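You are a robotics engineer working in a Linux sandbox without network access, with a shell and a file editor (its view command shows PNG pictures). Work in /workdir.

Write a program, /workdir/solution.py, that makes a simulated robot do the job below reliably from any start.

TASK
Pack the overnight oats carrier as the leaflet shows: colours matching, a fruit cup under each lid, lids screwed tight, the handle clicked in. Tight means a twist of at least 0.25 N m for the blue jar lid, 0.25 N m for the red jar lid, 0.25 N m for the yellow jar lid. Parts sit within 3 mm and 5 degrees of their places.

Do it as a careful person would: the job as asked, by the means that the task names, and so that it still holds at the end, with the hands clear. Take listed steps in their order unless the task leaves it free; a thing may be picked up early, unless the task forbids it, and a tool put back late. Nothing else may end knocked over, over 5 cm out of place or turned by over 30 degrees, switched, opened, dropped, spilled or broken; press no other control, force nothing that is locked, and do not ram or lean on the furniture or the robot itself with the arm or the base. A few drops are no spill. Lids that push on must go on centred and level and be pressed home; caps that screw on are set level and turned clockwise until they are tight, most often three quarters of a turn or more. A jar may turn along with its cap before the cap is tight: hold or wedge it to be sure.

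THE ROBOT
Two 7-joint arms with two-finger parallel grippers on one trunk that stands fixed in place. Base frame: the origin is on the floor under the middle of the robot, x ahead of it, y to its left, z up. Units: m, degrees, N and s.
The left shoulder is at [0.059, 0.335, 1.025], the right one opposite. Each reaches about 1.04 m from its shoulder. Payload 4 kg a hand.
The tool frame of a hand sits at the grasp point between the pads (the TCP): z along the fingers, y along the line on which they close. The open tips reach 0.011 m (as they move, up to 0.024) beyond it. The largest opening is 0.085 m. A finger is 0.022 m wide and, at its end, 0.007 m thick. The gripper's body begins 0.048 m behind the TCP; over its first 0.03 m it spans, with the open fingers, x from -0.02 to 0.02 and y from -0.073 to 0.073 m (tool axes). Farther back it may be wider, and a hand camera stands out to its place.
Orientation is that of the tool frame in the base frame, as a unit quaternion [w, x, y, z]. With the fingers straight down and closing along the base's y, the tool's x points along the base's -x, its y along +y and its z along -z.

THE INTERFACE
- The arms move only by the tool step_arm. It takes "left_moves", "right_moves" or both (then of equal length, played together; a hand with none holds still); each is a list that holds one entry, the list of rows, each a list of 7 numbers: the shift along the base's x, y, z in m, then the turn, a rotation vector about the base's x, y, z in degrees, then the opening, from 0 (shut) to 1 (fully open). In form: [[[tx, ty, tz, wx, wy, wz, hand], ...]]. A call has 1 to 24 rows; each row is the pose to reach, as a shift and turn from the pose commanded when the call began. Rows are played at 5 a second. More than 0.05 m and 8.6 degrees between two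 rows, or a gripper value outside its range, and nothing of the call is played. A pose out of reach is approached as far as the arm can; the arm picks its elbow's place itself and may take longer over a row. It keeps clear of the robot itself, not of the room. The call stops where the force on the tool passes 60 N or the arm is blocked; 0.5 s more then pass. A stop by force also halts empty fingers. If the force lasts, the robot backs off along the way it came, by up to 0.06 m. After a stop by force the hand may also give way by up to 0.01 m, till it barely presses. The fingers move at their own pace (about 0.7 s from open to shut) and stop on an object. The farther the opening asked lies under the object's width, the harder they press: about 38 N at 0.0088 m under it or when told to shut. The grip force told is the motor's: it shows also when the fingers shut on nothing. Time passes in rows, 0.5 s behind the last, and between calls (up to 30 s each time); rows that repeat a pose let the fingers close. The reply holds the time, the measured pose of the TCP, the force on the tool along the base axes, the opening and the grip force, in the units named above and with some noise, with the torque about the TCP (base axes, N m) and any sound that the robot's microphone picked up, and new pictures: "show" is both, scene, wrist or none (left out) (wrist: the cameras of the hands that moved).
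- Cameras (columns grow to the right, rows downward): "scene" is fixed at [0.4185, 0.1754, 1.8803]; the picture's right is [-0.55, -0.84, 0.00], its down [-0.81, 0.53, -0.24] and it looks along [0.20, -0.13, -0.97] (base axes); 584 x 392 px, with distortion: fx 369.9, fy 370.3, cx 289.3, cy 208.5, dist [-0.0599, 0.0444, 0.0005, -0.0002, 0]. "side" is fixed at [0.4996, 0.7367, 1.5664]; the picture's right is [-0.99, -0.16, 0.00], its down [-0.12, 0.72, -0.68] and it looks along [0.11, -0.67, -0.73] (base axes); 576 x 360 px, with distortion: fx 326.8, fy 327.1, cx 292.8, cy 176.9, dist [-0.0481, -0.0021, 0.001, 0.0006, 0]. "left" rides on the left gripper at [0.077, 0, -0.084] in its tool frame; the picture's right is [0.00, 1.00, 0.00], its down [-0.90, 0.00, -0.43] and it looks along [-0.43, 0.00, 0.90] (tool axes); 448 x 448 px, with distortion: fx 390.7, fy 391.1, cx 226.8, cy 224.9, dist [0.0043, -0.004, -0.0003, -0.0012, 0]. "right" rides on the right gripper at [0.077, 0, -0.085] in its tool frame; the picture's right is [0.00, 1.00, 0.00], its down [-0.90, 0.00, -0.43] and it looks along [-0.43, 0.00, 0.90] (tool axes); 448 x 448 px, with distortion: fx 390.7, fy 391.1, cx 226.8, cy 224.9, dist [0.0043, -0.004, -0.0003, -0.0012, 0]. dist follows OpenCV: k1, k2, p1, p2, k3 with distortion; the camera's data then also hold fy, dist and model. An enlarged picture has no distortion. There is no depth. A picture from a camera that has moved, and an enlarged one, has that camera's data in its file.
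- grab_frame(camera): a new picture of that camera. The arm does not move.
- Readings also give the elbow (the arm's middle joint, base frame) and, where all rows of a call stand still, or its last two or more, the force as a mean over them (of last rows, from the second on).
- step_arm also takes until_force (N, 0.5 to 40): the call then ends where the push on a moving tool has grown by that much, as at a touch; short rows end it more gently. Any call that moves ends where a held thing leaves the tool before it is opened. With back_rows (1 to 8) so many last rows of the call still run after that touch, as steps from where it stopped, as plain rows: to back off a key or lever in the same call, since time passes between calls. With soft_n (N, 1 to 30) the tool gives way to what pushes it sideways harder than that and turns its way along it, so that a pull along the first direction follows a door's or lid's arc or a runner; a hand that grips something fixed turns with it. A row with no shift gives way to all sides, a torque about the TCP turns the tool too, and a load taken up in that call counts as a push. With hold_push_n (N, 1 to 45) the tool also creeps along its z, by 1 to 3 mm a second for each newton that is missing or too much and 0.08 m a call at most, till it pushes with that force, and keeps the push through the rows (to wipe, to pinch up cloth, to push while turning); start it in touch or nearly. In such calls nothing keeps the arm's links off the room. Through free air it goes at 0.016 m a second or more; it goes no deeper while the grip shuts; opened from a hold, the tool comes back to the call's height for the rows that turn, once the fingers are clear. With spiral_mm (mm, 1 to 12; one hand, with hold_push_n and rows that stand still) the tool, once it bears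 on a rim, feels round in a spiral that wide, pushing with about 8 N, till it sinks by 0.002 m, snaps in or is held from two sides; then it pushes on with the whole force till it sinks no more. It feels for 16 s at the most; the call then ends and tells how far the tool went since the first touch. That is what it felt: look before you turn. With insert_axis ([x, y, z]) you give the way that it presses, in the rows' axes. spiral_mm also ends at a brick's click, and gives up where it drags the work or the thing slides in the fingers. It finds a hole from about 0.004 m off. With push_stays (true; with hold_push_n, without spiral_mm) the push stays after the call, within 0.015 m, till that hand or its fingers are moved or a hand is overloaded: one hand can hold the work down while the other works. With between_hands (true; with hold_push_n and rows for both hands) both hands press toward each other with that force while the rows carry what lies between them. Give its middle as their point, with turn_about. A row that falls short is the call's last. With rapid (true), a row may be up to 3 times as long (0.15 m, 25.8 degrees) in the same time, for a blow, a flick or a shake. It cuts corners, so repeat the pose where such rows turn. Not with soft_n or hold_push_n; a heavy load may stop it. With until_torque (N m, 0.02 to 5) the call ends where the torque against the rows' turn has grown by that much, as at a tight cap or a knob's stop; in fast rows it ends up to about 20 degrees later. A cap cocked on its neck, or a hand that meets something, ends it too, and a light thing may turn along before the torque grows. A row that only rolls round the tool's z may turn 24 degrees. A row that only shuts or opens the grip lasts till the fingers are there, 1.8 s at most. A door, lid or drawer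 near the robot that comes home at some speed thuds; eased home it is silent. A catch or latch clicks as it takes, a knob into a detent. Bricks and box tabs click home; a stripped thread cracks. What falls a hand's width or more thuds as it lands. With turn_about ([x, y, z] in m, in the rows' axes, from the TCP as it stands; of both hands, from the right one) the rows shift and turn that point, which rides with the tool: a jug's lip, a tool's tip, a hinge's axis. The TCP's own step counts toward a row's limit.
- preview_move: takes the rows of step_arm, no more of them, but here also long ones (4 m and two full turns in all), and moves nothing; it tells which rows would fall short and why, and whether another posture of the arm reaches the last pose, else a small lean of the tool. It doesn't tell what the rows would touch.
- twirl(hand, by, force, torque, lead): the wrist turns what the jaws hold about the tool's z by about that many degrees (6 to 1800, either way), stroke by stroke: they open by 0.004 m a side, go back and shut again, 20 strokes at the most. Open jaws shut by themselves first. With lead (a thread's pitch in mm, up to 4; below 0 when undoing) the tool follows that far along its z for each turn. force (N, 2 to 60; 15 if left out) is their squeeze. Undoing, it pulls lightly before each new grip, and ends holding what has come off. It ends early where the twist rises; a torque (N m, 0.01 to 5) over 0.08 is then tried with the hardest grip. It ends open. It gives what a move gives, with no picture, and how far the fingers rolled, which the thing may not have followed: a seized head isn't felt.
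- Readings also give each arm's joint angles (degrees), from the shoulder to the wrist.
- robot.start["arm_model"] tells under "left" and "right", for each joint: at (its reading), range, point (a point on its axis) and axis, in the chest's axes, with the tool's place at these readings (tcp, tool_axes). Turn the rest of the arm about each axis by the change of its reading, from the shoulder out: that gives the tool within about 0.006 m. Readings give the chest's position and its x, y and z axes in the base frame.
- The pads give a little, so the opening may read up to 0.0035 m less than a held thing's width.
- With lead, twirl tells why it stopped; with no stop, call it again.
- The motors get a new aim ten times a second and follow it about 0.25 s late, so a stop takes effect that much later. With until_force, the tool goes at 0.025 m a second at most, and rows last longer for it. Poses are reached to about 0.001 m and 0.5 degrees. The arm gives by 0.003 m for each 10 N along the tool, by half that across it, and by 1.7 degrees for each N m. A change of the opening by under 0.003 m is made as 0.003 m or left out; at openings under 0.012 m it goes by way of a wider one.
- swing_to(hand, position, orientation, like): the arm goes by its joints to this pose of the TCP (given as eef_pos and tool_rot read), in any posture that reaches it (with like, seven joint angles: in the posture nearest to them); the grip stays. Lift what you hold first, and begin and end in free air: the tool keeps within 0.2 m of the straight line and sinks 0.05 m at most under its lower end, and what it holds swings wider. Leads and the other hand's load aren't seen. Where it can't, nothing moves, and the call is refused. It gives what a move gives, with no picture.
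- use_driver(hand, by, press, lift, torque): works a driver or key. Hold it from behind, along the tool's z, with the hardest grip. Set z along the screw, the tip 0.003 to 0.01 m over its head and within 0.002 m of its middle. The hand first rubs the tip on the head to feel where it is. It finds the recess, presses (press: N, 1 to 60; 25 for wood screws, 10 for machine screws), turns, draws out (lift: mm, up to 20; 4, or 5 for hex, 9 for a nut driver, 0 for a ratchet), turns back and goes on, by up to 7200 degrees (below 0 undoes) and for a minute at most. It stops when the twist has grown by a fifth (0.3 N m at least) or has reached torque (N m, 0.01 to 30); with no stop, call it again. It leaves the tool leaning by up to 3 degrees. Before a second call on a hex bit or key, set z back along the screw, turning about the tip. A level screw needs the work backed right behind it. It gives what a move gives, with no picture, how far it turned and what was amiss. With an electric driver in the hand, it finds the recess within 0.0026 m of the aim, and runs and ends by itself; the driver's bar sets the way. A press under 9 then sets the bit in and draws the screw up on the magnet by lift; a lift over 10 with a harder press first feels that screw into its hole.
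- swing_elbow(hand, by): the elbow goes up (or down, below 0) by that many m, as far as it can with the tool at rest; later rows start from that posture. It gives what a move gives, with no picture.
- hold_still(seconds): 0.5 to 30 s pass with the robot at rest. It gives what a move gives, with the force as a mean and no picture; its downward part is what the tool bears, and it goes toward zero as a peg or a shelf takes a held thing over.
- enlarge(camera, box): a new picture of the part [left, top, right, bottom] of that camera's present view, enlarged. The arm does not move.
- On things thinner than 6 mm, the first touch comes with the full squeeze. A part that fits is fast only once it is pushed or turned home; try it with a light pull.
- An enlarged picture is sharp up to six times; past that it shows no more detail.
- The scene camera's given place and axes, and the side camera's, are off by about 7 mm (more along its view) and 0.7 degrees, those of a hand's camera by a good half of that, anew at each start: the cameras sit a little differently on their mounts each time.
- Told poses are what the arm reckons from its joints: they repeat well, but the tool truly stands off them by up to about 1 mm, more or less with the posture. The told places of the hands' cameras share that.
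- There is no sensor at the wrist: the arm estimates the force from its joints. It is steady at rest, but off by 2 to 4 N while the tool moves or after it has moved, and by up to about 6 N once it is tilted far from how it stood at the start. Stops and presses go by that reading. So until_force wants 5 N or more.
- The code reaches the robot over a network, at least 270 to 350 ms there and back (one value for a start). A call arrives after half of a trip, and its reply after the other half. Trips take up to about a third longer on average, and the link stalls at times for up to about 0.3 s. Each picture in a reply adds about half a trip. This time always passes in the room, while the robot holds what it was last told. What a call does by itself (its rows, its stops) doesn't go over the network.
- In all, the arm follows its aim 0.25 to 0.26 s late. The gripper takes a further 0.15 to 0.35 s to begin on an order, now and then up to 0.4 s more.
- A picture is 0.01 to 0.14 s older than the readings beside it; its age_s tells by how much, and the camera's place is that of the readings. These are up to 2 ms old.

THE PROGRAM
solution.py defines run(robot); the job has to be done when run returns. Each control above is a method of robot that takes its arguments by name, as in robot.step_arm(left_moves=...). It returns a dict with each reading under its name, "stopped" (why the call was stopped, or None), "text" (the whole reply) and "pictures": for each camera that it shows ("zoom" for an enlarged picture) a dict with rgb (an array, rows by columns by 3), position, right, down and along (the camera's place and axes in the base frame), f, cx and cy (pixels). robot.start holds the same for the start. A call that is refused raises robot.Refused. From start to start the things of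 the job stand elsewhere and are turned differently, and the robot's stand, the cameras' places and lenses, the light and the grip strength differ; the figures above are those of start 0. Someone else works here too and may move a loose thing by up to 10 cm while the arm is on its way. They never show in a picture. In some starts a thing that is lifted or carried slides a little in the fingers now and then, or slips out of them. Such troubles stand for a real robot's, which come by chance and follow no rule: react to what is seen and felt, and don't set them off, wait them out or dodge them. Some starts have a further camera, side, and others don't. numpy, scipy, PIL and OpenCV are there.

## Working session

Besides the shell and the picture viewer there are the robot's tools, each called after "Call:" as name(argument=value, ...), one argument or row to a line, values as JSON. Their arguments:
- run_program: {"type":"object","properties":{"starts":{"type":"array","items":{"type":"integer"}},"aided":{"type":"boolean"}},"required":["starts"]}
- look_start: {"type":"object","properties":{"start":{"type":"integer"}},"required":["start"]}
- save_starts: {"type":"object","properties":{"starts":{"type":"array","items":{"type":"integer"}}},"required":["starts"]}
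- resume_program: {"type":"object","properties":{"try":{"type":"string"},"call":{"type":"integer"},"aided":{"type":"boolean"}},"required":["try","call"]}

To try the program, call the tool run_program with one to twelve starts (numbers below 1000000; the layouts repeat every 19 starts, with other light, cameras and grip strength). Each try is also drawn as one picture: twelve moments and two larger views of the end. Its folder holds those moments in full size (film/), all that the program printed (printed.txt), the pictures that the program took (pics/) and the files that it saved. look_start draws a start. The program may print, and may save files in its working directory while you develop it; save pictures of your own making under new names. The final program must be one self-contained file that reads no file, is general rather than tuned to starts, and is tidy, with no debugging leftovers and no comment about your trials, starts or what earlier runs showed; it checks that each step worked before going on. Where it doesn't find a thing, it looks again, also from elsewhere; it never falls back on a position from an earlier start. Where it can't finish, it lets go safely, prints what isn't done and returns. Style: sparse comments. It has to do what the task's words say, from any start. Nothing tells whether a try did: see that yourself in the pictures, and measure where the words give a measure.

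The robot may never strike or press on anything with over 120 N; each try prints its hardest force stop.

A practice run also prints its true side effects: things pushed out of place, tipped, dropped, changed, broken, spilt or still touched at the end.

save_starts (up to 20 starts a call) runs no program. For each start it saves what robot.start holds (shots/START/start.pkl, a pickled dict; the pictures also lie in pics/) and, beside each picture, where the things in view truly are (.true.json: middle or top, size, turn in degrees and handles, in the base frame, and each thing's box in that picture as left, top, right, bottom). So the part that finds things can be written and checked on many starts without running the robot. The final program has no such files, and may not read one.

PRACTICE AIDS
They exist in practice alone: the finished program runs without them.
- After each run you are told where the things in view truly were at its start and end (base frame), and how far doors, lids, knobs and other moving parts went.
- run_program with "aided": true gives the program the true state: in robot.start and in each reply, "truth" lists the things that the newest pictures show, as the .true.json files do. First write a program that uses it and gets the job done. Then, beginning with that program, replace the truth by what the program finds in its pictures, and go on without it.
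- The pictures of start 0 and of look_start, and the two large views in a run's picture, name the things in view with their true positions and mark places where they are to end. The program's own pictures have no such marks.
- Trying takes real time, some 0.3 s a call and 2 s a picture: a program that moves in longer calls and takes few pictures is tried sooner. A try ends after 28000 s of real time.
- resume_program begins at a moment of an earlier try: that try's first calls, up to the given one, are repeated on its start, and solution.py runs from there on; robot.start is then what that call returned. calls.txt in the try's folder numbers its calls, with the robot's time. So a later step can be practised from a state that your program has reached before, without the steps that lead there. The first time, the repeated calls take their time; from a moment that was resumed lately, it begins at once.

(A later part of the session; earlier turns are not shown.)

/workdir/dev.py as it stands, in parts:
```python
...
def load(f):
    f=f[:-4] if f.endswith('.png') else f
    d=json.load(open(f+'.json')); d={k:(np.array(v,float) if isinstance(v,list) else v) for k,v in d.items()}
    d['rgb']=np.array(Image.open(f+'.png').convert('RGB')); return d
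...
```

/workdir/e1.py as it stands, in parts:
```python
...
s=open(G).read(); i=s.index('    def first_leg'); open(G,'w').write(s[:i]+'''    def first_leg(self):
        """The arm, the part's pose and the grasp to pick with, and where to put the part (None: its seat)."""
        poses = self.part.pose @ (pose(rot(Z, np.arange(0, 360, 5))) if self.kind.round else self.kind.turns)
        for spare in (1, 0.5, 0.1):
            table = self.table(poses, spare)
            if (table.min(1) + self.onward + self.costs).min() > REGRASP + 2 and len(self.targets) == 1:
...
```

Call:
run_program(
  starts=[57,60,63,68],
  aided=true,
)

```text
start 57: the program ran to its end; ended at 5005 s after 2240 calls; force stops 0; side effects: jars jar1 on the floor; jars ice1 was dropped, not set down; jars handle was dropped, not set down; jars ice0 was dropped, not set down; jars jar1 was dropped, not set down; picture: runs/019_start57/film.png
truly, at the start (base frame, m): blue oats jar middle [0.807, 0.309, 0.789], turned 173.0 degrees; blueberry cup middle [0.811, 0.194, 0.767], turned -117.0 degrees; blue picnic spoon middle [0.715, -0.3, 0.806], turned -90.0 degrees; red oats jar middle [0.69, 0.454, 0.765], turned -105.0 degrees; raspberry cup middle [0.71, 0.23, 0.767], turned -90.0 degrees; red picnic spoon middle [0.715, -0.355, 0.806], turned -90.0 degrees; yellow oats jar middle [0.506, 0.115, 0.765], turned -170.0 degrees; banana cup middle [0.71, 0.31, 0.767], turned -90.0 degrees; yellow picnic spoon middle [0.715, -0.245, 0.806], turned -90.0 degrees; ice pack middle [0.773, -0.372, 0.783], turned -93.0 degrees; ice pack middle [0.619, 0.32, 0.783], turned 10.0 degrees; blue jar lid middle [0.763, -0.477, 0.768], turned -92.0 degrees; red jar lid middle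 [0.568, -0.317, 0.764], turned 73.0 degrees; yellow jar lid middle [0.671, -0.436, 0.768], turned 120.0 degrees; carry handle middle [0.8, -0.05, 0.826], turned -90.0 degrees; jar carrier middle [0.661, -0.05, 0.771], turned -90.0 degrees
truly, at the end (base frame, m): blue oats jar middle [0.632, 0.029, 0.795], turned -5.0 degrees; blueberry cup middle [0.63, 0.15, 0.767], turned -37.0 degrees; blue picnic spoon middle [0.679, 0.025, 0.812], turned -96.0 degrees; red oats jar middle [-0.116, 0.996, 0.025], turned 76.0 degrees; raspberry cup middle [0.71, 0.23, 0.767], turned -90.0 degrees; red picnic spoon middle [0.672, -0.091, 0.812], turned -93.0 degrees; yellow oats jar middle [0.618, -0.126, 0.795], turned 174.0 degrees; banana cup middle [0.626, -0.052, 0.773], turned -62.0 degrees; yellow picnic spoon middle [0.663, -0.13, 0.812], turned -96.0 degrees; ice pack middle [0.697, -0.102, 0.789], turned 85.0 degrees; ice pack middle [0.706, -0.009, 0.789], turned -95.0 degrees; blue jar lid middle [0.632, 0.029, 0.83], turned -86.0 degrees; red jar lid middle [0.567, -0.317, 0.764], turned 73.0 degrees; yellow jar lid middle [0.618, -0.126, 0.83], turned -107.0 degrees; carry handle middle [0.757, -0.027, 0.765], turned -91.0 degrees
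truly, parts that move: cutlery drawer slides from 0 (shut) to 340 (open) mm: 0 at the start, 0 to 0 on the way, 0 at the end
blue jar: induced: the held thing left the tool
red jar: it has moved
red jar: induced: the held thing left the tool
red jar: it was not found
red jar: it was not found
red jar: it was not found
yellow jar: induced: the held thing left the tool
blue cup: induced: the held thing left the tool
blue cup: it is not held in a way that fits
blue cup: it is not held in a way that fits
yellow cup: induced: the held thing left the tool
yellow cup: it was not found
yellow cup: it was not found
yellow cup: it was not found
blue lid: induced: the held thing left the tool
yellow lid: induced: the held thing left the tool
left ice pack: induced: the held thing left the tool
right ice pack: induced: the held thing left the tool
blue spoon: induced: the held thing left the tool
red spoon: induced: the held thing left the tool
red spoon: it was not found
red spoon: it was not found
red spoon: it was not found
yellow spoon: induced: the held thing left the tool
handle: induced: the held thing left the tool
handle: there is no place to set it down
handle: there is no place to set it down
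handle: there is no place to set it down
handle: there is no place to set it down
handle: there is no place to set it down
handle: there is no place to set it down
handle: there is no place to set it down
handle: there is no place to set it down
Not done: blue cup, red cup, red lid, handle

start 60: the program ran to its end; ended at 2523 s after 1147 calls; force stops 0; side effects: none; picture: runs/019_start60/film.png
truly, at the start (base frame, m): blue oats jar middle [0.625, 0.39, 0.789], turned -90.0 degrees; blueberry cup middle [0.812, 0.464, 0.767], turned -88.0 degrees; blue picnic spoon middle [0.715, -0.15, 0.806], turned -90.0 degrees; red oats jar middle [0.586, 0.505, 0.789], turned 118.0 degrees; raspberry cup middle [0.71, 0.38, 0.767], turned -90.0 degrees; red picnic spoon middle [0.715, -0.205, 0.806], turned -90.0 degrees; yellow oats jar middle [0.641, 0.316, 0.789], turned -69.0 degrees; banana cup middle [0.722, 0.469, 0.767], turned -63.0 degrees; yellow picnic spoon middle [0.715, -0.095, 0.806], turned -90.0 degrees; ice pack middle [0.759, -0.38, 0.749], turned 14.0 degrees; ice pack middle [0.786, 0.284, 0.783], turned 118.0 degrees; blue jar lid middle [0.606, -0.298, 0.768], turned -111.0 degrees; red jar lid middle [0.635, -0.143, 0.768], turned -25.0 degrees; yellow jar lid middle [0.807, -0.161, 0.768], turned 46.0 degrees; carry handle middle [0.8, 0.1, 0.826], turned -90.0 degrees
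truly, at the end (base frame, m): blue oats jar middle [0.723, 0.136, 0.804], turned 128.0 degrees; blueberry cup middle [0.812, 0.464, 0.767], turned -88.0 degrees; blue picnic spoon middle [0.627, -0.065, 0.76], turned 10.0 degrees; red oats jar middle [0.541, -0.1, 0.775], turned -180.0 degrees; raspberry cup middle [0.71, 0.38, 0.767], turned -90.0 degrees; red picnic spoon middle [0.54, 0.098, 0.746], turned 178.0 degrees; yellow oats jar middle [0.615, 0.398, 0.779], turned -92.0 degrees; banana cup middle [0.722, 0.469, 0.767], turned -63.0 degrees; yellow picnic spoon middle [0.536, 0.187, 0.792], turned 42.0 degrees; ice pack middle [0.54, 0.0, 0.769], turned -180.0 degrees; ice pack middle [0.791, 0.288, 0.783], turned 124.0 degrees; blue jar lid middle [0.606, -0.298, 0.768], turned -111.0 degrees; red jar lid middle [0.635, -0.144, 0.768], turned -26.0 degrees; yellow jar lid middle [0.807, -0.161, 0.768], turned 46.0 degrees; carry handle middle [0.8, 0.1, 0.826], turned -90.0 degrees
 the left arm was stopped: fell short
left ice pack: the left arm was stopped: fell short
left ice pack: the left arm was stopped: fell short
left ice pack: the left arm was stopped: fell short
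right ice pack: induced: the held thing left the tool
right ice pack: the left arm was stopped: fell short
right ice pack: the right arm was stopped: fell short
right ice pack: the left arm was stopped: fell short
right ice pack: the right arm was stopped: fell short
right ice pack: the right arm was stopped: fell short
right ice pack: the right arm was stopped: fell short
right ice pack: the right arm was stopped: fell short
right ice pack: step_arm was refused: row 1 steps farther than a row can; nothing moved
blue spoon: the left arm was stopped: fell short
blue spoon: the left arm was stopped: fell short
blue spoon: the left arm was stopped: fell short
blue spoon: the left arm was stopped: fell short
blue spoon: the left arm was stopped: fell short
blue spoon: the left arm was stopped: fell short
blue spoon: it has moved
blue spoon: the left arm was stopped: fell short
blue spoon: induced: the held thing left the tool
red spoon: induced: the held thing left the tool
red spoon: no grasp reaches it
red spoon: no grasp reaches it
red spoon: the left arm was stopped: fell short
red spoon: the left arm was stopped: fell short
red spoon: the left arm was stopped: fell short
red spoon: the left arm was stopped: fell short
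red spoon: the left arm was stopped: fell short
red spoon: the left arm was stopped: fell short
yellow spoon: it could not be lifted
yellow spoon: it could not be lifted
yellow spoon: induced: the held thing left the tool
yellow spoon: the carrier was not found
yellow spoon: the carrier was not found
yellow spoon: the left arm was stopped: fell short
yellow spoon: the left arm was stopped: fell short
yellow spoon: the left arm was stopped: fell short
yellow spoon: the left arm was stopped: fell short
handle: the left arm was stopped: fell short
handle: the left arm was stopped: fell short
handle: the left arm was stopped: fell short
handle: the left arm was stopped: fell short
handle: the left arm was stopped: fell short
handle: the left arm was stopped: fell short
handle: the left arm was stopped: fell short
handle: the left arm was stopped: fell short
handle: the left arm was stopped: fell short
Not done: red jar, blue cup, red cup, yellow cup, blue lid, red lid, yellow lid, left ice pack, right ice pack, blue spoon, red spoon, yellow spoon, handle

start 63: the program ran to its end; ended at 4088 s after 1895 calls; force stops 0; side effects: jars lid1 on the floor; jars jar2 was dropped, not set down; jars ice0 was dropped, not set down; jars ice1 was dropped, not set down; jars handle was dropped, not set down; picture: runs/019_start63/film.png
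truly, at the start (base frame, m): blue oats jar middle [0.778, 0.201, 0.789], turned -170.0 degrees; blueberry cup middle [0.818, 0.293, 0.767], turned -99.0 degrees; blue picnic spoon middle [0.715, -0.25, 0.806], turned -90.0 degrees; red oats jar middle [0.612, 0.4, 0.789], turned -117.0 degrees; raspberry cup middle [0.72, 0.291, 0.767], turned -2.0 degrees; red picnic spoon middle [0.715, -0.305, 0.806], turned -90.0 degrees; yellow oats jar middle [0.675, 0.208, 0.789], turned -122.0 degrees; banana cup middle [0.709, 0.388, 0.767], turned 147.0 degrees; yellow picnic spoon middle [0.715, -0.195, 0.806], turned -90.0 degrees; ice pack middle [0.684, -0.423, 0.783], turned 6.0 degrees; ice pack middle [0.599, 0.285, 0.783], turned 105.0 degrees; blue jar lid middle [0.582, -0.285, 0.768], turned 150.0 degrees; red jar lid middle [0.625, -0.2, 0.768], turned -90.0 degrees; yellow jar lid middle [0.81, -0.199, 0.768], turned -24.0 degrees; carry handle middle [0.8, 0.0, 0.826], turned -90.0 degrees
truly, at the end (base frame, m): blue oats jar middle [0.637, 0.079, 0.795], turned 180.0 degrees; blueberry cup middle [0.859, 0.161, 0.753], turned -2.0 degrees; blue picnic spoon middle [0.685, 0.078, 0.812], turned -90.0 degrees; red oats jar middle [0.638, -0.001, 0.795], turned 90.0 degrees; raspberry cup middle [0.638, -0.001, 0.829], turned -87.0 degrees; red picnic spoon middle [0.632, 0.263, 0.76], turned 0.0 degrees; yellow oats jar middle [0.637, -0.078, 0.795], turned -91.0 degrees; banana cup middle [0.68, 0.043, 0.782], turned 40.0 degrees; yellow picnic spoon middle [0.685, -0.076, 0.812], turned -97.0 degrees; ice pack middle [0.715, -0.048, 0.789], turned -90.0 degrees; ice pack middle [0.715, 0.047, 0.789], turned -89.0 degrees; blue jar lid middle [0.651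, 0.053, 0.826], turned 11.0 degrees; red jar lid middle [-1.102, 0.997, 0.029], turned -125.0 degrees; yellow jar lid middle [0.637, -0.078, 0.83], turned -124.0 degrees; carry handle middle [0.77, 0.018, 0.78], turned -104.0 degrees
blue jar: induced: the held thing left the tool
red jar: induced: the held thing left the tool
yellow jar: induced: the held thing left the tool
blue cup: induced: the held thing left the tool
blue cup: no grasp reaches it
blue cup: no grasp reaches it
blue cup: no grasp reaches it
blue cup: no grasp reaches it
blue cup: no grasp reaches it
blue cup: no grasp reaches it
blue cup: no grasp reaches it
blue cup: no grasp reaches it
red cup: it is not in the hand
red cup: induced: the held thing left the tool
yellow cup: induced: the held thing left the tool
yellow cup: it was not found
yellow cup: it was not found
yellow cup: it was not found
blue lid: induced: the held thing left the tool
blue lid: it was not found
blue lid: it was not found
blue lid: it was not found
red lid: induced: the held thing left the tool
red lid: it was not found
red lid: it was not found
red lid: it was not found
yellow lid: induced: the held thing left the tool
left ice pack: induced: the held thing left the tool
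right ice pack: induced: the held thing left the tool
blue spoon: induced: the held thing left the tool
red spoon: induced: the held thing left the tool
red spoon: it is not in the hand
red spoon: no grasp reaches it
red spoon: no grasp reaches it
red spoon: no grasp reaches it
red spoon: no grasp reaches it
red spoon: no grasp reaches it
red spoon: no grasp reaches it
yellow spoon: induced: the held thing left the tool
handle: induced: the held thing left the tool
handle: there is no place to set it down
handle: there is no place to set it down
handle: there is no place to set it down
handle: there is no place to set it down
handle: there is no place to set it down
handle: there is no place to set it down
handle: there is no place to set it down
handle: there is no place to set it down
Not done: blue cup, red spoon, handle

start 68: the program ran to its end; ended at 1567 s after 708 calls; force stops 0; side effects: none; picture: runs/019_start68/film.png
truly, at the start (base frame, m): blue oats jar middle [0.622, 0.382, 0.789], turned -127.0 degrees; blueberry cup middle [0.701, 0.471, 0.767], turned 85.0 degrees; blue picnic spoon middle [0.715, -0.2, 0.806], turned -90.0 degrees; red oats jar middle [0.625, 0.471, 0.789], turned -140.0 degrees; raspberry cup middle [0.71, 0.33, 0.767], turned -90.0 degrees; red picnic spoon middle [0.715, -0.255, 0.806], turned -90.0 degrees; yellow oats jar middle [0.54, 0.181, 0.765], turned -163.0 degrees; banana cup middle [0.71, 0.41, 0.767], turned -90.0 degrees; yellow picnic spoon middle [0.715, -0.145, 0.806], turned -90.0 degrees; ice pack middle [0.797, -0.138, 0.783], turned 126.0 degrees; ice pack middle [0.814, 0.44, 0.783], turned -12.0 degrees; blue jar lid middle [0.644, -0.351, 0.768], turned -155.0 degrees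; red jar lid middle [0.587, -0.215, 0.768], turned 71.0 degrees; yellow jar lid middle [0.733, -0.323, 0.768], turned 174.0 degrees; carry handle middle [0.8, 0.05, 0.826], turned -90.0 degrees; jar carrier middle [0.661, 0.05, 0.771], turned -90.0 degrees
truly, at the end (base frame, m): blue oats jar middle [0.637, 0.128, 0.795], turned -90.0 degrees; blueberry cup middle [0.637, 0.128, 0.829], turned -124.0 degrees; blue picnic spoon middle [0.715, -0.2, 0.806], turned -90.0 degrees; red oats jar middle [0.637, 0.05, 0.795], turned -90.0 degrees; raspberry cup middle [0.71, 0.33, 0.767], turned -90.0 degrees; red picnic spoon middle [0.718, -0.02, 0.782], turned -155.0 degrees; yellow oats jar middle [0.54, 0.181, 0.765], turned -163.0 degrees; banana cup middle [0.714, 0.414, 0.767], turned -88.0 degrees; yellow picnic spoon middle [0.715, -0.145, 0.806], turned -90.0 degrees; ice pack middle [0.798, -0.143, 0.783], turned 129.0 degrees; ice pack middle [0.715, 0.097, 0.789], turned -90.0 degrees; blue jar lid middle [0.637, -0.017, 0.79], turned -180.0 degrees; red jar lid middle [0.587, -0.215, 0.768], turned 71.0 degrees; yellow jar lid middle [0.733, -0.323, 0.768], turned 174.0 degrees; carry handle middle [0.805, 0.024, 0.763], turned -88.0 degrees
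opped: fell short
yellow jar: the right arm was stopped: fell short
yellow jar: the right arm was stopped: fell short
yellow jar: the right arm was stopped: fell short
yellow jar: the right arm was stopped: fell short
yellow jar: the right arm was stopped: fell short
yellow jar: the right arm was stopped: fell short
blue cup: induced: the held thing left the tool
blue lid: induced: the held thing left the tool
blue lid: the right arm was stopped: fell short
blue lid: the right arm was stopped: fell short
blue lid: the right arm was stopped: fell short
left ice pack: induced: the held thing left the tool
right ice pack: the right arm was stopped: fell short
right ice pack: the right arm was stopped: fell short
right ice pack: the right arm was stopped: fell short
right ice pack: the right arm was stopped: fell short
right ice pack: the right arm was stopped: fell short
right ice pack: the right arm was stopped: fell short
right ice pack: the right arm was stopped: fell short
right ice pack: the right arm was stopped: fell short
right ice pack: the right arm was stopped: fell short
blue spoon: the right arm was stopped: fell short
blue spoon: the right arm was stopped: fell short
blue spoon: the right arm was stopped: fell short
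blue spoon: the right arm was stopped: fell short
blue spoon: the right arm was stopped: fell short
blue spoon: the right arm was stopped: fell short
blue spoon: the right arm was stopped: fell short
blue spoon: the right arm was stopped: fell short
blue spoon: the right arm was stopped: fell short
red spoon: induced: the held thing left the tool
red spoon: the right arm was stopped: fell short
red spoon: the right arm was stopped: fell short
red spoon: the right arm was stopped: fell short
yellow spoon: the right arm was stopped: fell short
yellow spoon: the right arm was stopped: fell short
yellow spoon: the right arm was stopped: fell short
yellow spoon: the right arm was stopped: fell short
yellow spoon: the right arm was stopped: fell short
yellow spoon: the right arm was stopped: fell short
yellow spoon: the right arm was stopped: fell short
yellow spoon: the right arm was stopped: fell short
yellow spoon: the right arm was stopped: fell short
handle: induced: the held thing left the tool
handle: the right arm was stopped: fell short
handle: the right arm was stopped: fell short
handle: the right arm was stopped: fell short
Not done: yellow jar, red cup, yellow cup, red lid, yellow lid, right ice pack, blue spoon, yellow spoon
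```

```bash
cd /workdir; for s in 60 68; do echo "== $s"; n=$(grep -v "  aim " runs/019_start$s/out.txt | grep -n "fell short" | head -1 | cut -d: -f1); grep -v "  aim " runs/019_start$s/out.txt | sed -n "$((n-9)),$((n+5))p" | grep -v track | sed 's/^\[\([0-9]*\) [0-9]*s [0-9]*\] */\1 /; s/  */ /g' | cut -c1-330; done; grep -h OUTCOME runs/019_start{57,63}/out.txt | sed 's/.*OUTCOME//' | tr '\n' ';'
```

```text
== 60
580 hold change [-0.02 0.01 -0.05 -0.03 0.01 -0.03] 50.7
580 align 0.81 0.27
581 step_arm right {'until_force': 7} F [ 0.3 -3.9 1.5] T [0.38 0.27 0. ] gap 50.7 stopped in row 7 (right hand): touch
581 descent red jar left 1.65 xy [ 0.96 -0.36]
583 SNAP pack red jar
590 inspect red jar v255 share 0.91 n 152 w 2 [541.7 -99.2 774.9] tilt 0.0 yaw 90.3 err [ 0.7 0.8 -0.1] 0
590 seated 241.76 -19.35 0.34
590 plan red jar left spare 1 target 0 of 1 cost 0.96 pick 0.06 g 0.33 [ 0. 0. 49.54] 0.0
592 step_arm left {} F [0.1 1.9 0.3] T [-0.31 -0.13 -0.13] gap 56.9 left hand out of reach, approached as far as the arm can: row 12 (row 12: joint 1 at its end (1 is at the shoulder); short by 0.009 m and 2.0 degrees)
592 TROUBLE red jar the left arm was stopped: fell short
594 step_arm left {} F [ 0.6 1.5 -1.2] T [-0.11 0.06 0.14] gap 56.9 left hand out of reach, approached as far as the arm can: row 3 (row 3: joint 1 at its end (1 is at the shoulder); short by 0.007 m and 0.0 degrees)
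594 SNAP pack red jar
600 inspect red jar v257 share 0.91 n 152 w 2 [541.3 -99.3 775.5] tilt 0.0 yaw 90.2 err [0.3 0.7 0.5] 0
600 seated 242.08 -18.83 0.28
600 plan red jar left spare 1 target 0 of 1 cost 0.77 pick 0.1 g 0.57 [-5.95 0. 62.49] 15.0
== 68
98 INDUCED red jar 0.96 [637.73 50.01 864.02]
98 TROUBLE red jar induced: the held thing left the tool
100 locate red jar NOT FOUND
106 locate red jar NOT FOUND
131 locate red jar NOT FOUND
157 locate red jar NOT FOUND
157 SNAP pack red jar
157 locate red jar NOT FOUND
172 step_arm right {} F [-0.4 -1.6 -0.5] T [ 0.02 -0.07 0. ] gap 85.3 right hand out of reach, approached as far as the arm can: row 13 (row 13: joint 1 at its end (1 is at the shoulder); short by 0.01 m and 1.0 degrees)
172 TROUBLE red jar the right arm was stopped: fell short
174 SNAP pack red jar
174 locate red jar NOT FOUND
189 step_arm right {} F [ 0.1 -0.8 0.4] T [-0.04 -0.03 -0.1 ] gap 85.3 right hand out of reach, approached as far as the arm can: row 13 (row 13: joint 1 at its end (1 is at the shoulder); short by 0.011 m and 1.0 degrees)
189 TROUBLE red jar the right arm was stopped: fell short
191 SNAP pack red jar
 blue jar ok 40; red jar FAILED 343; yellow jar ok 43; blue cup FAILED 298; yellow cup FAILED 421; blue lid ok 70; yellow lid ok 70; left ice pack ok 77; right ice pack ok 75; blue spoon ok 102; red spoon FAILED 404; yellow spoon ok 191; handle FAILED 53; blue jar ok 38; red jar ok 59; yellow jar ok 39; blue cup FAILED 53; red cup ok 52; yellow cup FAILED 331; blue lid FAILED 398; red lid FAILED 307; yellow lid ok 88; left ice pack ok 27; right ice pack ok 57; blue spoon ok 39; red spoon FAILED 283; yellow spoon ok 38; handle FAILED 32;
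```

```bash
cd /workdir && python3 -c "
import pickle;s=pickle.load(open('shots/0/start.pkl','rb'))
for h in ('left','right'): print(s['arm_model'][h]['range'], s['arm_model'][h]['axis'][0])"
for s in 57 63; do echo "== $s"; grep -E "INDUCED|OUTCOME.*FAILED|rescue.* [1-9][0-9]* [0-9.]+ [0-9.]+ \[|resting place" runs/019_start$s/out.txt | sed 's/^\[\([0-9]*\) [0-9]*s [0-9]*\] */\1 /; s/  */ /g' | cut -c1-110; done
```

```text
[[-175.0, 175.0], [-126.0, 126.0], [-175.0, 175.0], [2.0, 145.0], [-175.0, 175.0], [-117.0, 117.0], [-175.0, 175.0]] [0.0, 0.0, -1.0]
[[-175.0, 175.0], [-126.0, 126.0], [-175.0, 175.0], [2.0, 145.0], [-175.0, 175.0], [-117.0, 117.0], [-175.0, 175.0]] [0.0, 0.0, 1.0]
== 57
58 INDUCED blue jar 0.71 [686.81 111. 849.1 ]
107 INDUCED red jar 0.27 [628.39 412.62 901.69]
428 OUTCOME red jar FAILED 343
443 INDUCED yellow jar 0.31 [559.99 85.87 907.35]
486 INDUCED blue cup 0.89 [664.7 53.41 878.22]
498 rescue blue cup right 0.5 1 3.62 36.0 [-15.85 -7.64 -6.31] [0.81 0.39 0.45]
504 resting place 6.59 [ 630. -263.99 771.03] 72.0
506 resting place 20.95 [629.53 150.27 779.91] 180.0
519 rescue blue cup left 0.5 4552 0.03 45.0 [ 0.3 0.28 -2.9 ] [-0.02 -0.02 1. ]
524 resting place 20.19 [629.53 150.27 779.91] 180.0
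535 rescue blue cup left 0.5 4603 0.04 45.0 [ 0.3 0.28 -2.9 ] [-0.02 -0.02 1. ]
540 resting place 20.19 [629.53 150.27 779.91] 180.0
551 rescue blue cup left 0.5 4440 0.05 45.0 [ 0.3 0.28 -2.9 ] [-0.02 -0.02 1. ]
556 resting place 20.19 [629.53 150.27 779.91] 180.0
567 rescue blue cup left 0.5 4469 0.05 45.0 [ 0.3 0.28 -2.9 ] [-0.02 -0.02 1. ]
572 resting place 20.19 [629.53 150.27 779.91] 180.0
583 rescue blue cup left 0.5 4536 0.04 45.0 [ 0.3 0.28 -2.9 ] [-0.02 -0.02 1. ]
588 resting place 20.19 [629.53 150.27 779.91] 180.0
599 rescue blue cup left 0.5 4400 0.06 45.0 [ 0.3 0.28 -2.9 ] [-0.02 -0.02 1. ]
604 resting place 20.19 [629.53 150.27 779.91] 180.0
615 rescue blue cup left 0.5 4603 0.03 45.0 [ 0.3 0.28 -2.9 ] [-0.02 -0.02 1. ]
620 resting place 20.19 [629.53 150.27 779.91] 180.0
631 rescue blue cup left 0.5 4472 0.05 45.0 [ 0.3 0.28 -2.9 ] [-0.02 -0.02 1. ]
636 resting place 20.19 [629.53 150.27 779.91] 180.0
647 rescue blue cup left 0.5 4273 0.08 45.0 [ 0.3 0.28 -2.9 ] [-0.02 -0.02 1. ]
652 resting place 20.19 [629.53 150.27 779.91] 180.0
663 rescue blue cup left 0.5 4451 0.05 45.0 [ 0.3 0.28 -2.9 ] [-0.02 -0.02 1. ]
668 resting place 20.19 [629.53 150.27 779.91] 180.0
679 rescue blue cup left 0.5 4457 0.05 45.0 [ 0.3 0.28 -2.9 ] [-0.02 -0.02 1. ]
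684 resting place 20.19 [629.53 150.27 779.91] 180.0
695 rescue blue cup left 0.5 4568 0.04 45.0 [ 0.3 0.28 -2.9 ] [-0.02 -0.02 1. ]
700 resting place 20.19 [629.53 150.27 779.91] 180.0
711 rescue blue cup left 0.5 4527 0.04 45.0 [ 0.3 0.28 -2.9 ] [-0.02 -0.02 1. ]
716 resting place 20.19 [629.53 150.27 779.91] 180.0
727 rescue blue cup left 0.5 4481 0.05 45.0 [ 0.3 0.28 -2.9 ] [-0.02 -0.02 1. ]
732 resting place 20.19 [629.53 150.27 779.91] 180.0
743 rescue blue cup left 0.5 4502 0.05 45.0 [ 0.3 0.28 -2.9 ] [-0.02 -0.02 1. ]
748 resting place 20.19 [629.53 150.27 779.91] 180.0
759 rescue blue cup left 0.5 4505 0.05 45.0 [ 0.3 0.28 -2.9 ] [-0.02 -0.02 1. ]
764 resting place 20.19 [629.53 150.27 779.91] 180.0
770 OUTCOME blue cup FAILED 298
785 INDUCED yellow cup 0.72 [659.4 5.36 892.88]
1192 OUTCOME yellow cup FAILED 421
1206 INDUCED blue lid 0.6 [ 695.99 -204.51 905.51]
1277 INDUCED yellow lid 0.56 [ 655.69 -301.49 906.69]
1347 INDUCED left ice pack 0.77 [704.19 33.84 913.97]
1359 rescue left ice pack left 0.5 6 2.14 70.0 [ 0. 16.47 -23.35] [ 0. -0.97 0.23]
1364 resting place 9.67 [699.34 310.36 762.91] 90.0
1422 INDUCED right ice pack 0.45 [ 752.23 -274.87 912.11]
1434 rescue right ice pack right 0.5 77 1.2 70.0 [ 0. 18.99 19.19] [ 0. -0.98 0.19]
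1439 resting place 9.74 [ 630. -249.73 762.91] 90.0
1497 INDUCED blue spoon 0.74 [693.11 -50.44 946.76]
1599 INDUCED red spoon 0.81 [688.93 -89.89 946.7 ]
1991 OUTCOME red spoon FAILED 404
2004 INDUCED yellow spoon 0.77 [ 688.27 -149.7 946.98]
2042 rescue yellow spoon right 0.5 1586 0.98 12.0 [11.15 -4.89 35.81] [-0.56 0.24 0.79]
2047 resting place 26.31 [562.97 110.06 836.24] 154.83
2060 rescue yellow spoon left 0.5 1180 0.51 12.0 [-17.02 9.17 44.89] [ 0.85 -0.46 -0.26]
2065 resting place 23.33 [655.25 279.7 759.73] 77.54
2077 rescue yellow spoon left 0.5 249 1.37 12.0 [ 6.21 18.99 50.08] [-0.31 -0.95 0.04]
2083 resting place 22.79 [529.28 56.14 752.11] 90.51
2095 rescue yellow spoon left 0.5 196 0.94 12.0 [-15.51 -12.62 54.29] [ 0.78 0.63 -0.01]
2101 resting place 22.75 [529.28 56.14 749.07] 90.17
2113 rescue yellow spoon left 0.5 251 0.9 12.0 [-15.51 -12.62 54.29] [ 0.78 0.63 -0.01]
2119 resting place 22.75 [529.15 56.17 749.49] 90.41
2131 rescue yellow spoon left 0.5 191 1.14 12.0 [-18.98 -6.31 50.31] [0.95 0.32 0.02]
2137 resting place 23.01 [528.65 56.27 747.36] 90.95
2195 INDUCED handle 0.35 [ 799.76 -50.97 1022.2 ]
2231 rescue handle right 0.5 56 4.88 12.0 [ 17.01 122.97 100.87] [-0.85 -0.01 0.53]
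2236 OUTCOME handle FAILED 53
== 63
58 INDUCED blue jar 0.32 [764.56 188.09 878.75]
96 INDUCED red jar 0.61 [628.04 151.87 918.6 ]
155 INDUCED yellow jar 0.29 [667.79 170.88 918.86]
193 INDUCED blue cup 0.86 [663.76 108.35 878.05]
234 OUTCOME blue cup FAILED 53
261 INDUCED red cup 0.31 [619.16 262.6 858.69]
301 INDUCED yellow cup 0.78 [656.2 38.61 893.52]
618 OUTCOME yellow cup FAILED 331
633 INDUCED blue lid 0.91 [633.77 48.35 893.59]
1017 OUTCOME blue lid FAILED 398
1031 INDUCED red lid 0.71 [632.68 -72.14 885.73]
1325 OUTCOME red lid FAILED 307
1338 INDUCED yellow lid 0.5 [ 716.34 -173.1 906.07]
1429 INDUCED left ice pack 0.84 [715.78 48.85 904.34]
1455 INDUCED right ice pack 0.54 [ 700.65 -225.24 962.29]
1510 INDUCED blue spoon 0.69 [694.9 -18.32 947.07]
1550 INDUCED red spoon 0.43 [ 706.49 -209.82 948.03]
1563 rescue red spoon right 0.5 13 1.58 12.0 [19.76 1.48 57.94] [-0.99 -0.07 -0.14]
1568 resting place 23.86 [663.05 243.24 787.51] 104.79
1582 rescue red spoon left 0.5 581 1.24 24.0 [22.22 0. 76.83] [-1. 0. -0.]
1594 rescue red spoon left 0.1 6 2.92 12.0 [-19.23 -5.31 20.18] [0.96 0.27 0.07]
1600 resting place 22.59 [633.4 205.29 765. ] 92.48
1613 rescue red spoon left 0.5 6 2.4 24.0 [-22.22 0. 78.01] [1. 0. 0.03]
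1619 resting place 20.63 [592.92 239.11 760.27] 90.0
1631 rescue red spoon left 0.5 86 1.71 12.0 [-19.18 5.59 44.83] [ 0.96 -0.28 0.05]
1636 resting place 22.64 [629.61 314.98 768.72] 94.67
1649 rescue red spoon left 0.5 254 1.3 12.0 [-19.83 0.06 36.92] [ 0.99 -0. 0.13]
1654 resting place 22.58 [592.44 238.13 769.01] 96.41
1666 rescue red spoon left 0.5 151 1.52 12.0 [-19.61 -3.51 33.4 ] [0.98 0.18 0.09]
1671 resting place 22.54 [631.45 205.39 767.81] 94.57
1683 rescue red spoon left 0.5 139 1.58 12.0 [-18.85 -6.3 39.71] [0.94 0.32 0.11]
1689 resting place 22.69 [592.51 162.02 769.63] 94.84
1701 rescue red spoon left 0.5 63 1.74 12.0 [-19.94 1.5 44.28] [ 1. -0.07 0.02]
1707 resting place 22.85 [632.68 205.38 766.1 ] 94.37
1719 rescue red spoon left 0.5 127 1.62 12.0 [-19.61 -3.51 33.4 ] [0.98 0.18 0.09]
1725 resting place 22.59 [593.22 239.12 768.19] 94.99
1737 rescue red spoon left 0.5 103 1.65 12.0 [-19.7 -3.3 46.24] [0.99 0.16 0.05]
1742 resting place 22.71 [593.06 221.6 767.53] 94.65
1754 rescue red spoon left 0.5 42 2.04 12.0 [-19.61 -3.51 33.4 ] [0.98 0.18 0.09]
1760 resting place 22.62 [592.53 161.95 767.01] 94.37
1772 rescue red spoon left 0.5 35 2.26 12.0 [-19.73 -2.97 17.47] [0.99 0.15 0.07]
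1777 resting place 22.55 [632.78 315.12 764.78] 93.28
1820 OUTCOME red spoon FAILED 283
1833 INDUCED yellow spoon 0.65 [ 698.11 -128.82 947.22]
1871 INDUCED handle 0.63 [ 722.02 -0.41 1021.29]
1885 rescue handle right 0.5 401 1.86 20.0 [ 16.99 4.9 127.36] [-0.85 -0.36 0.38]
1891 OUTCOME handle FAILED 32
```

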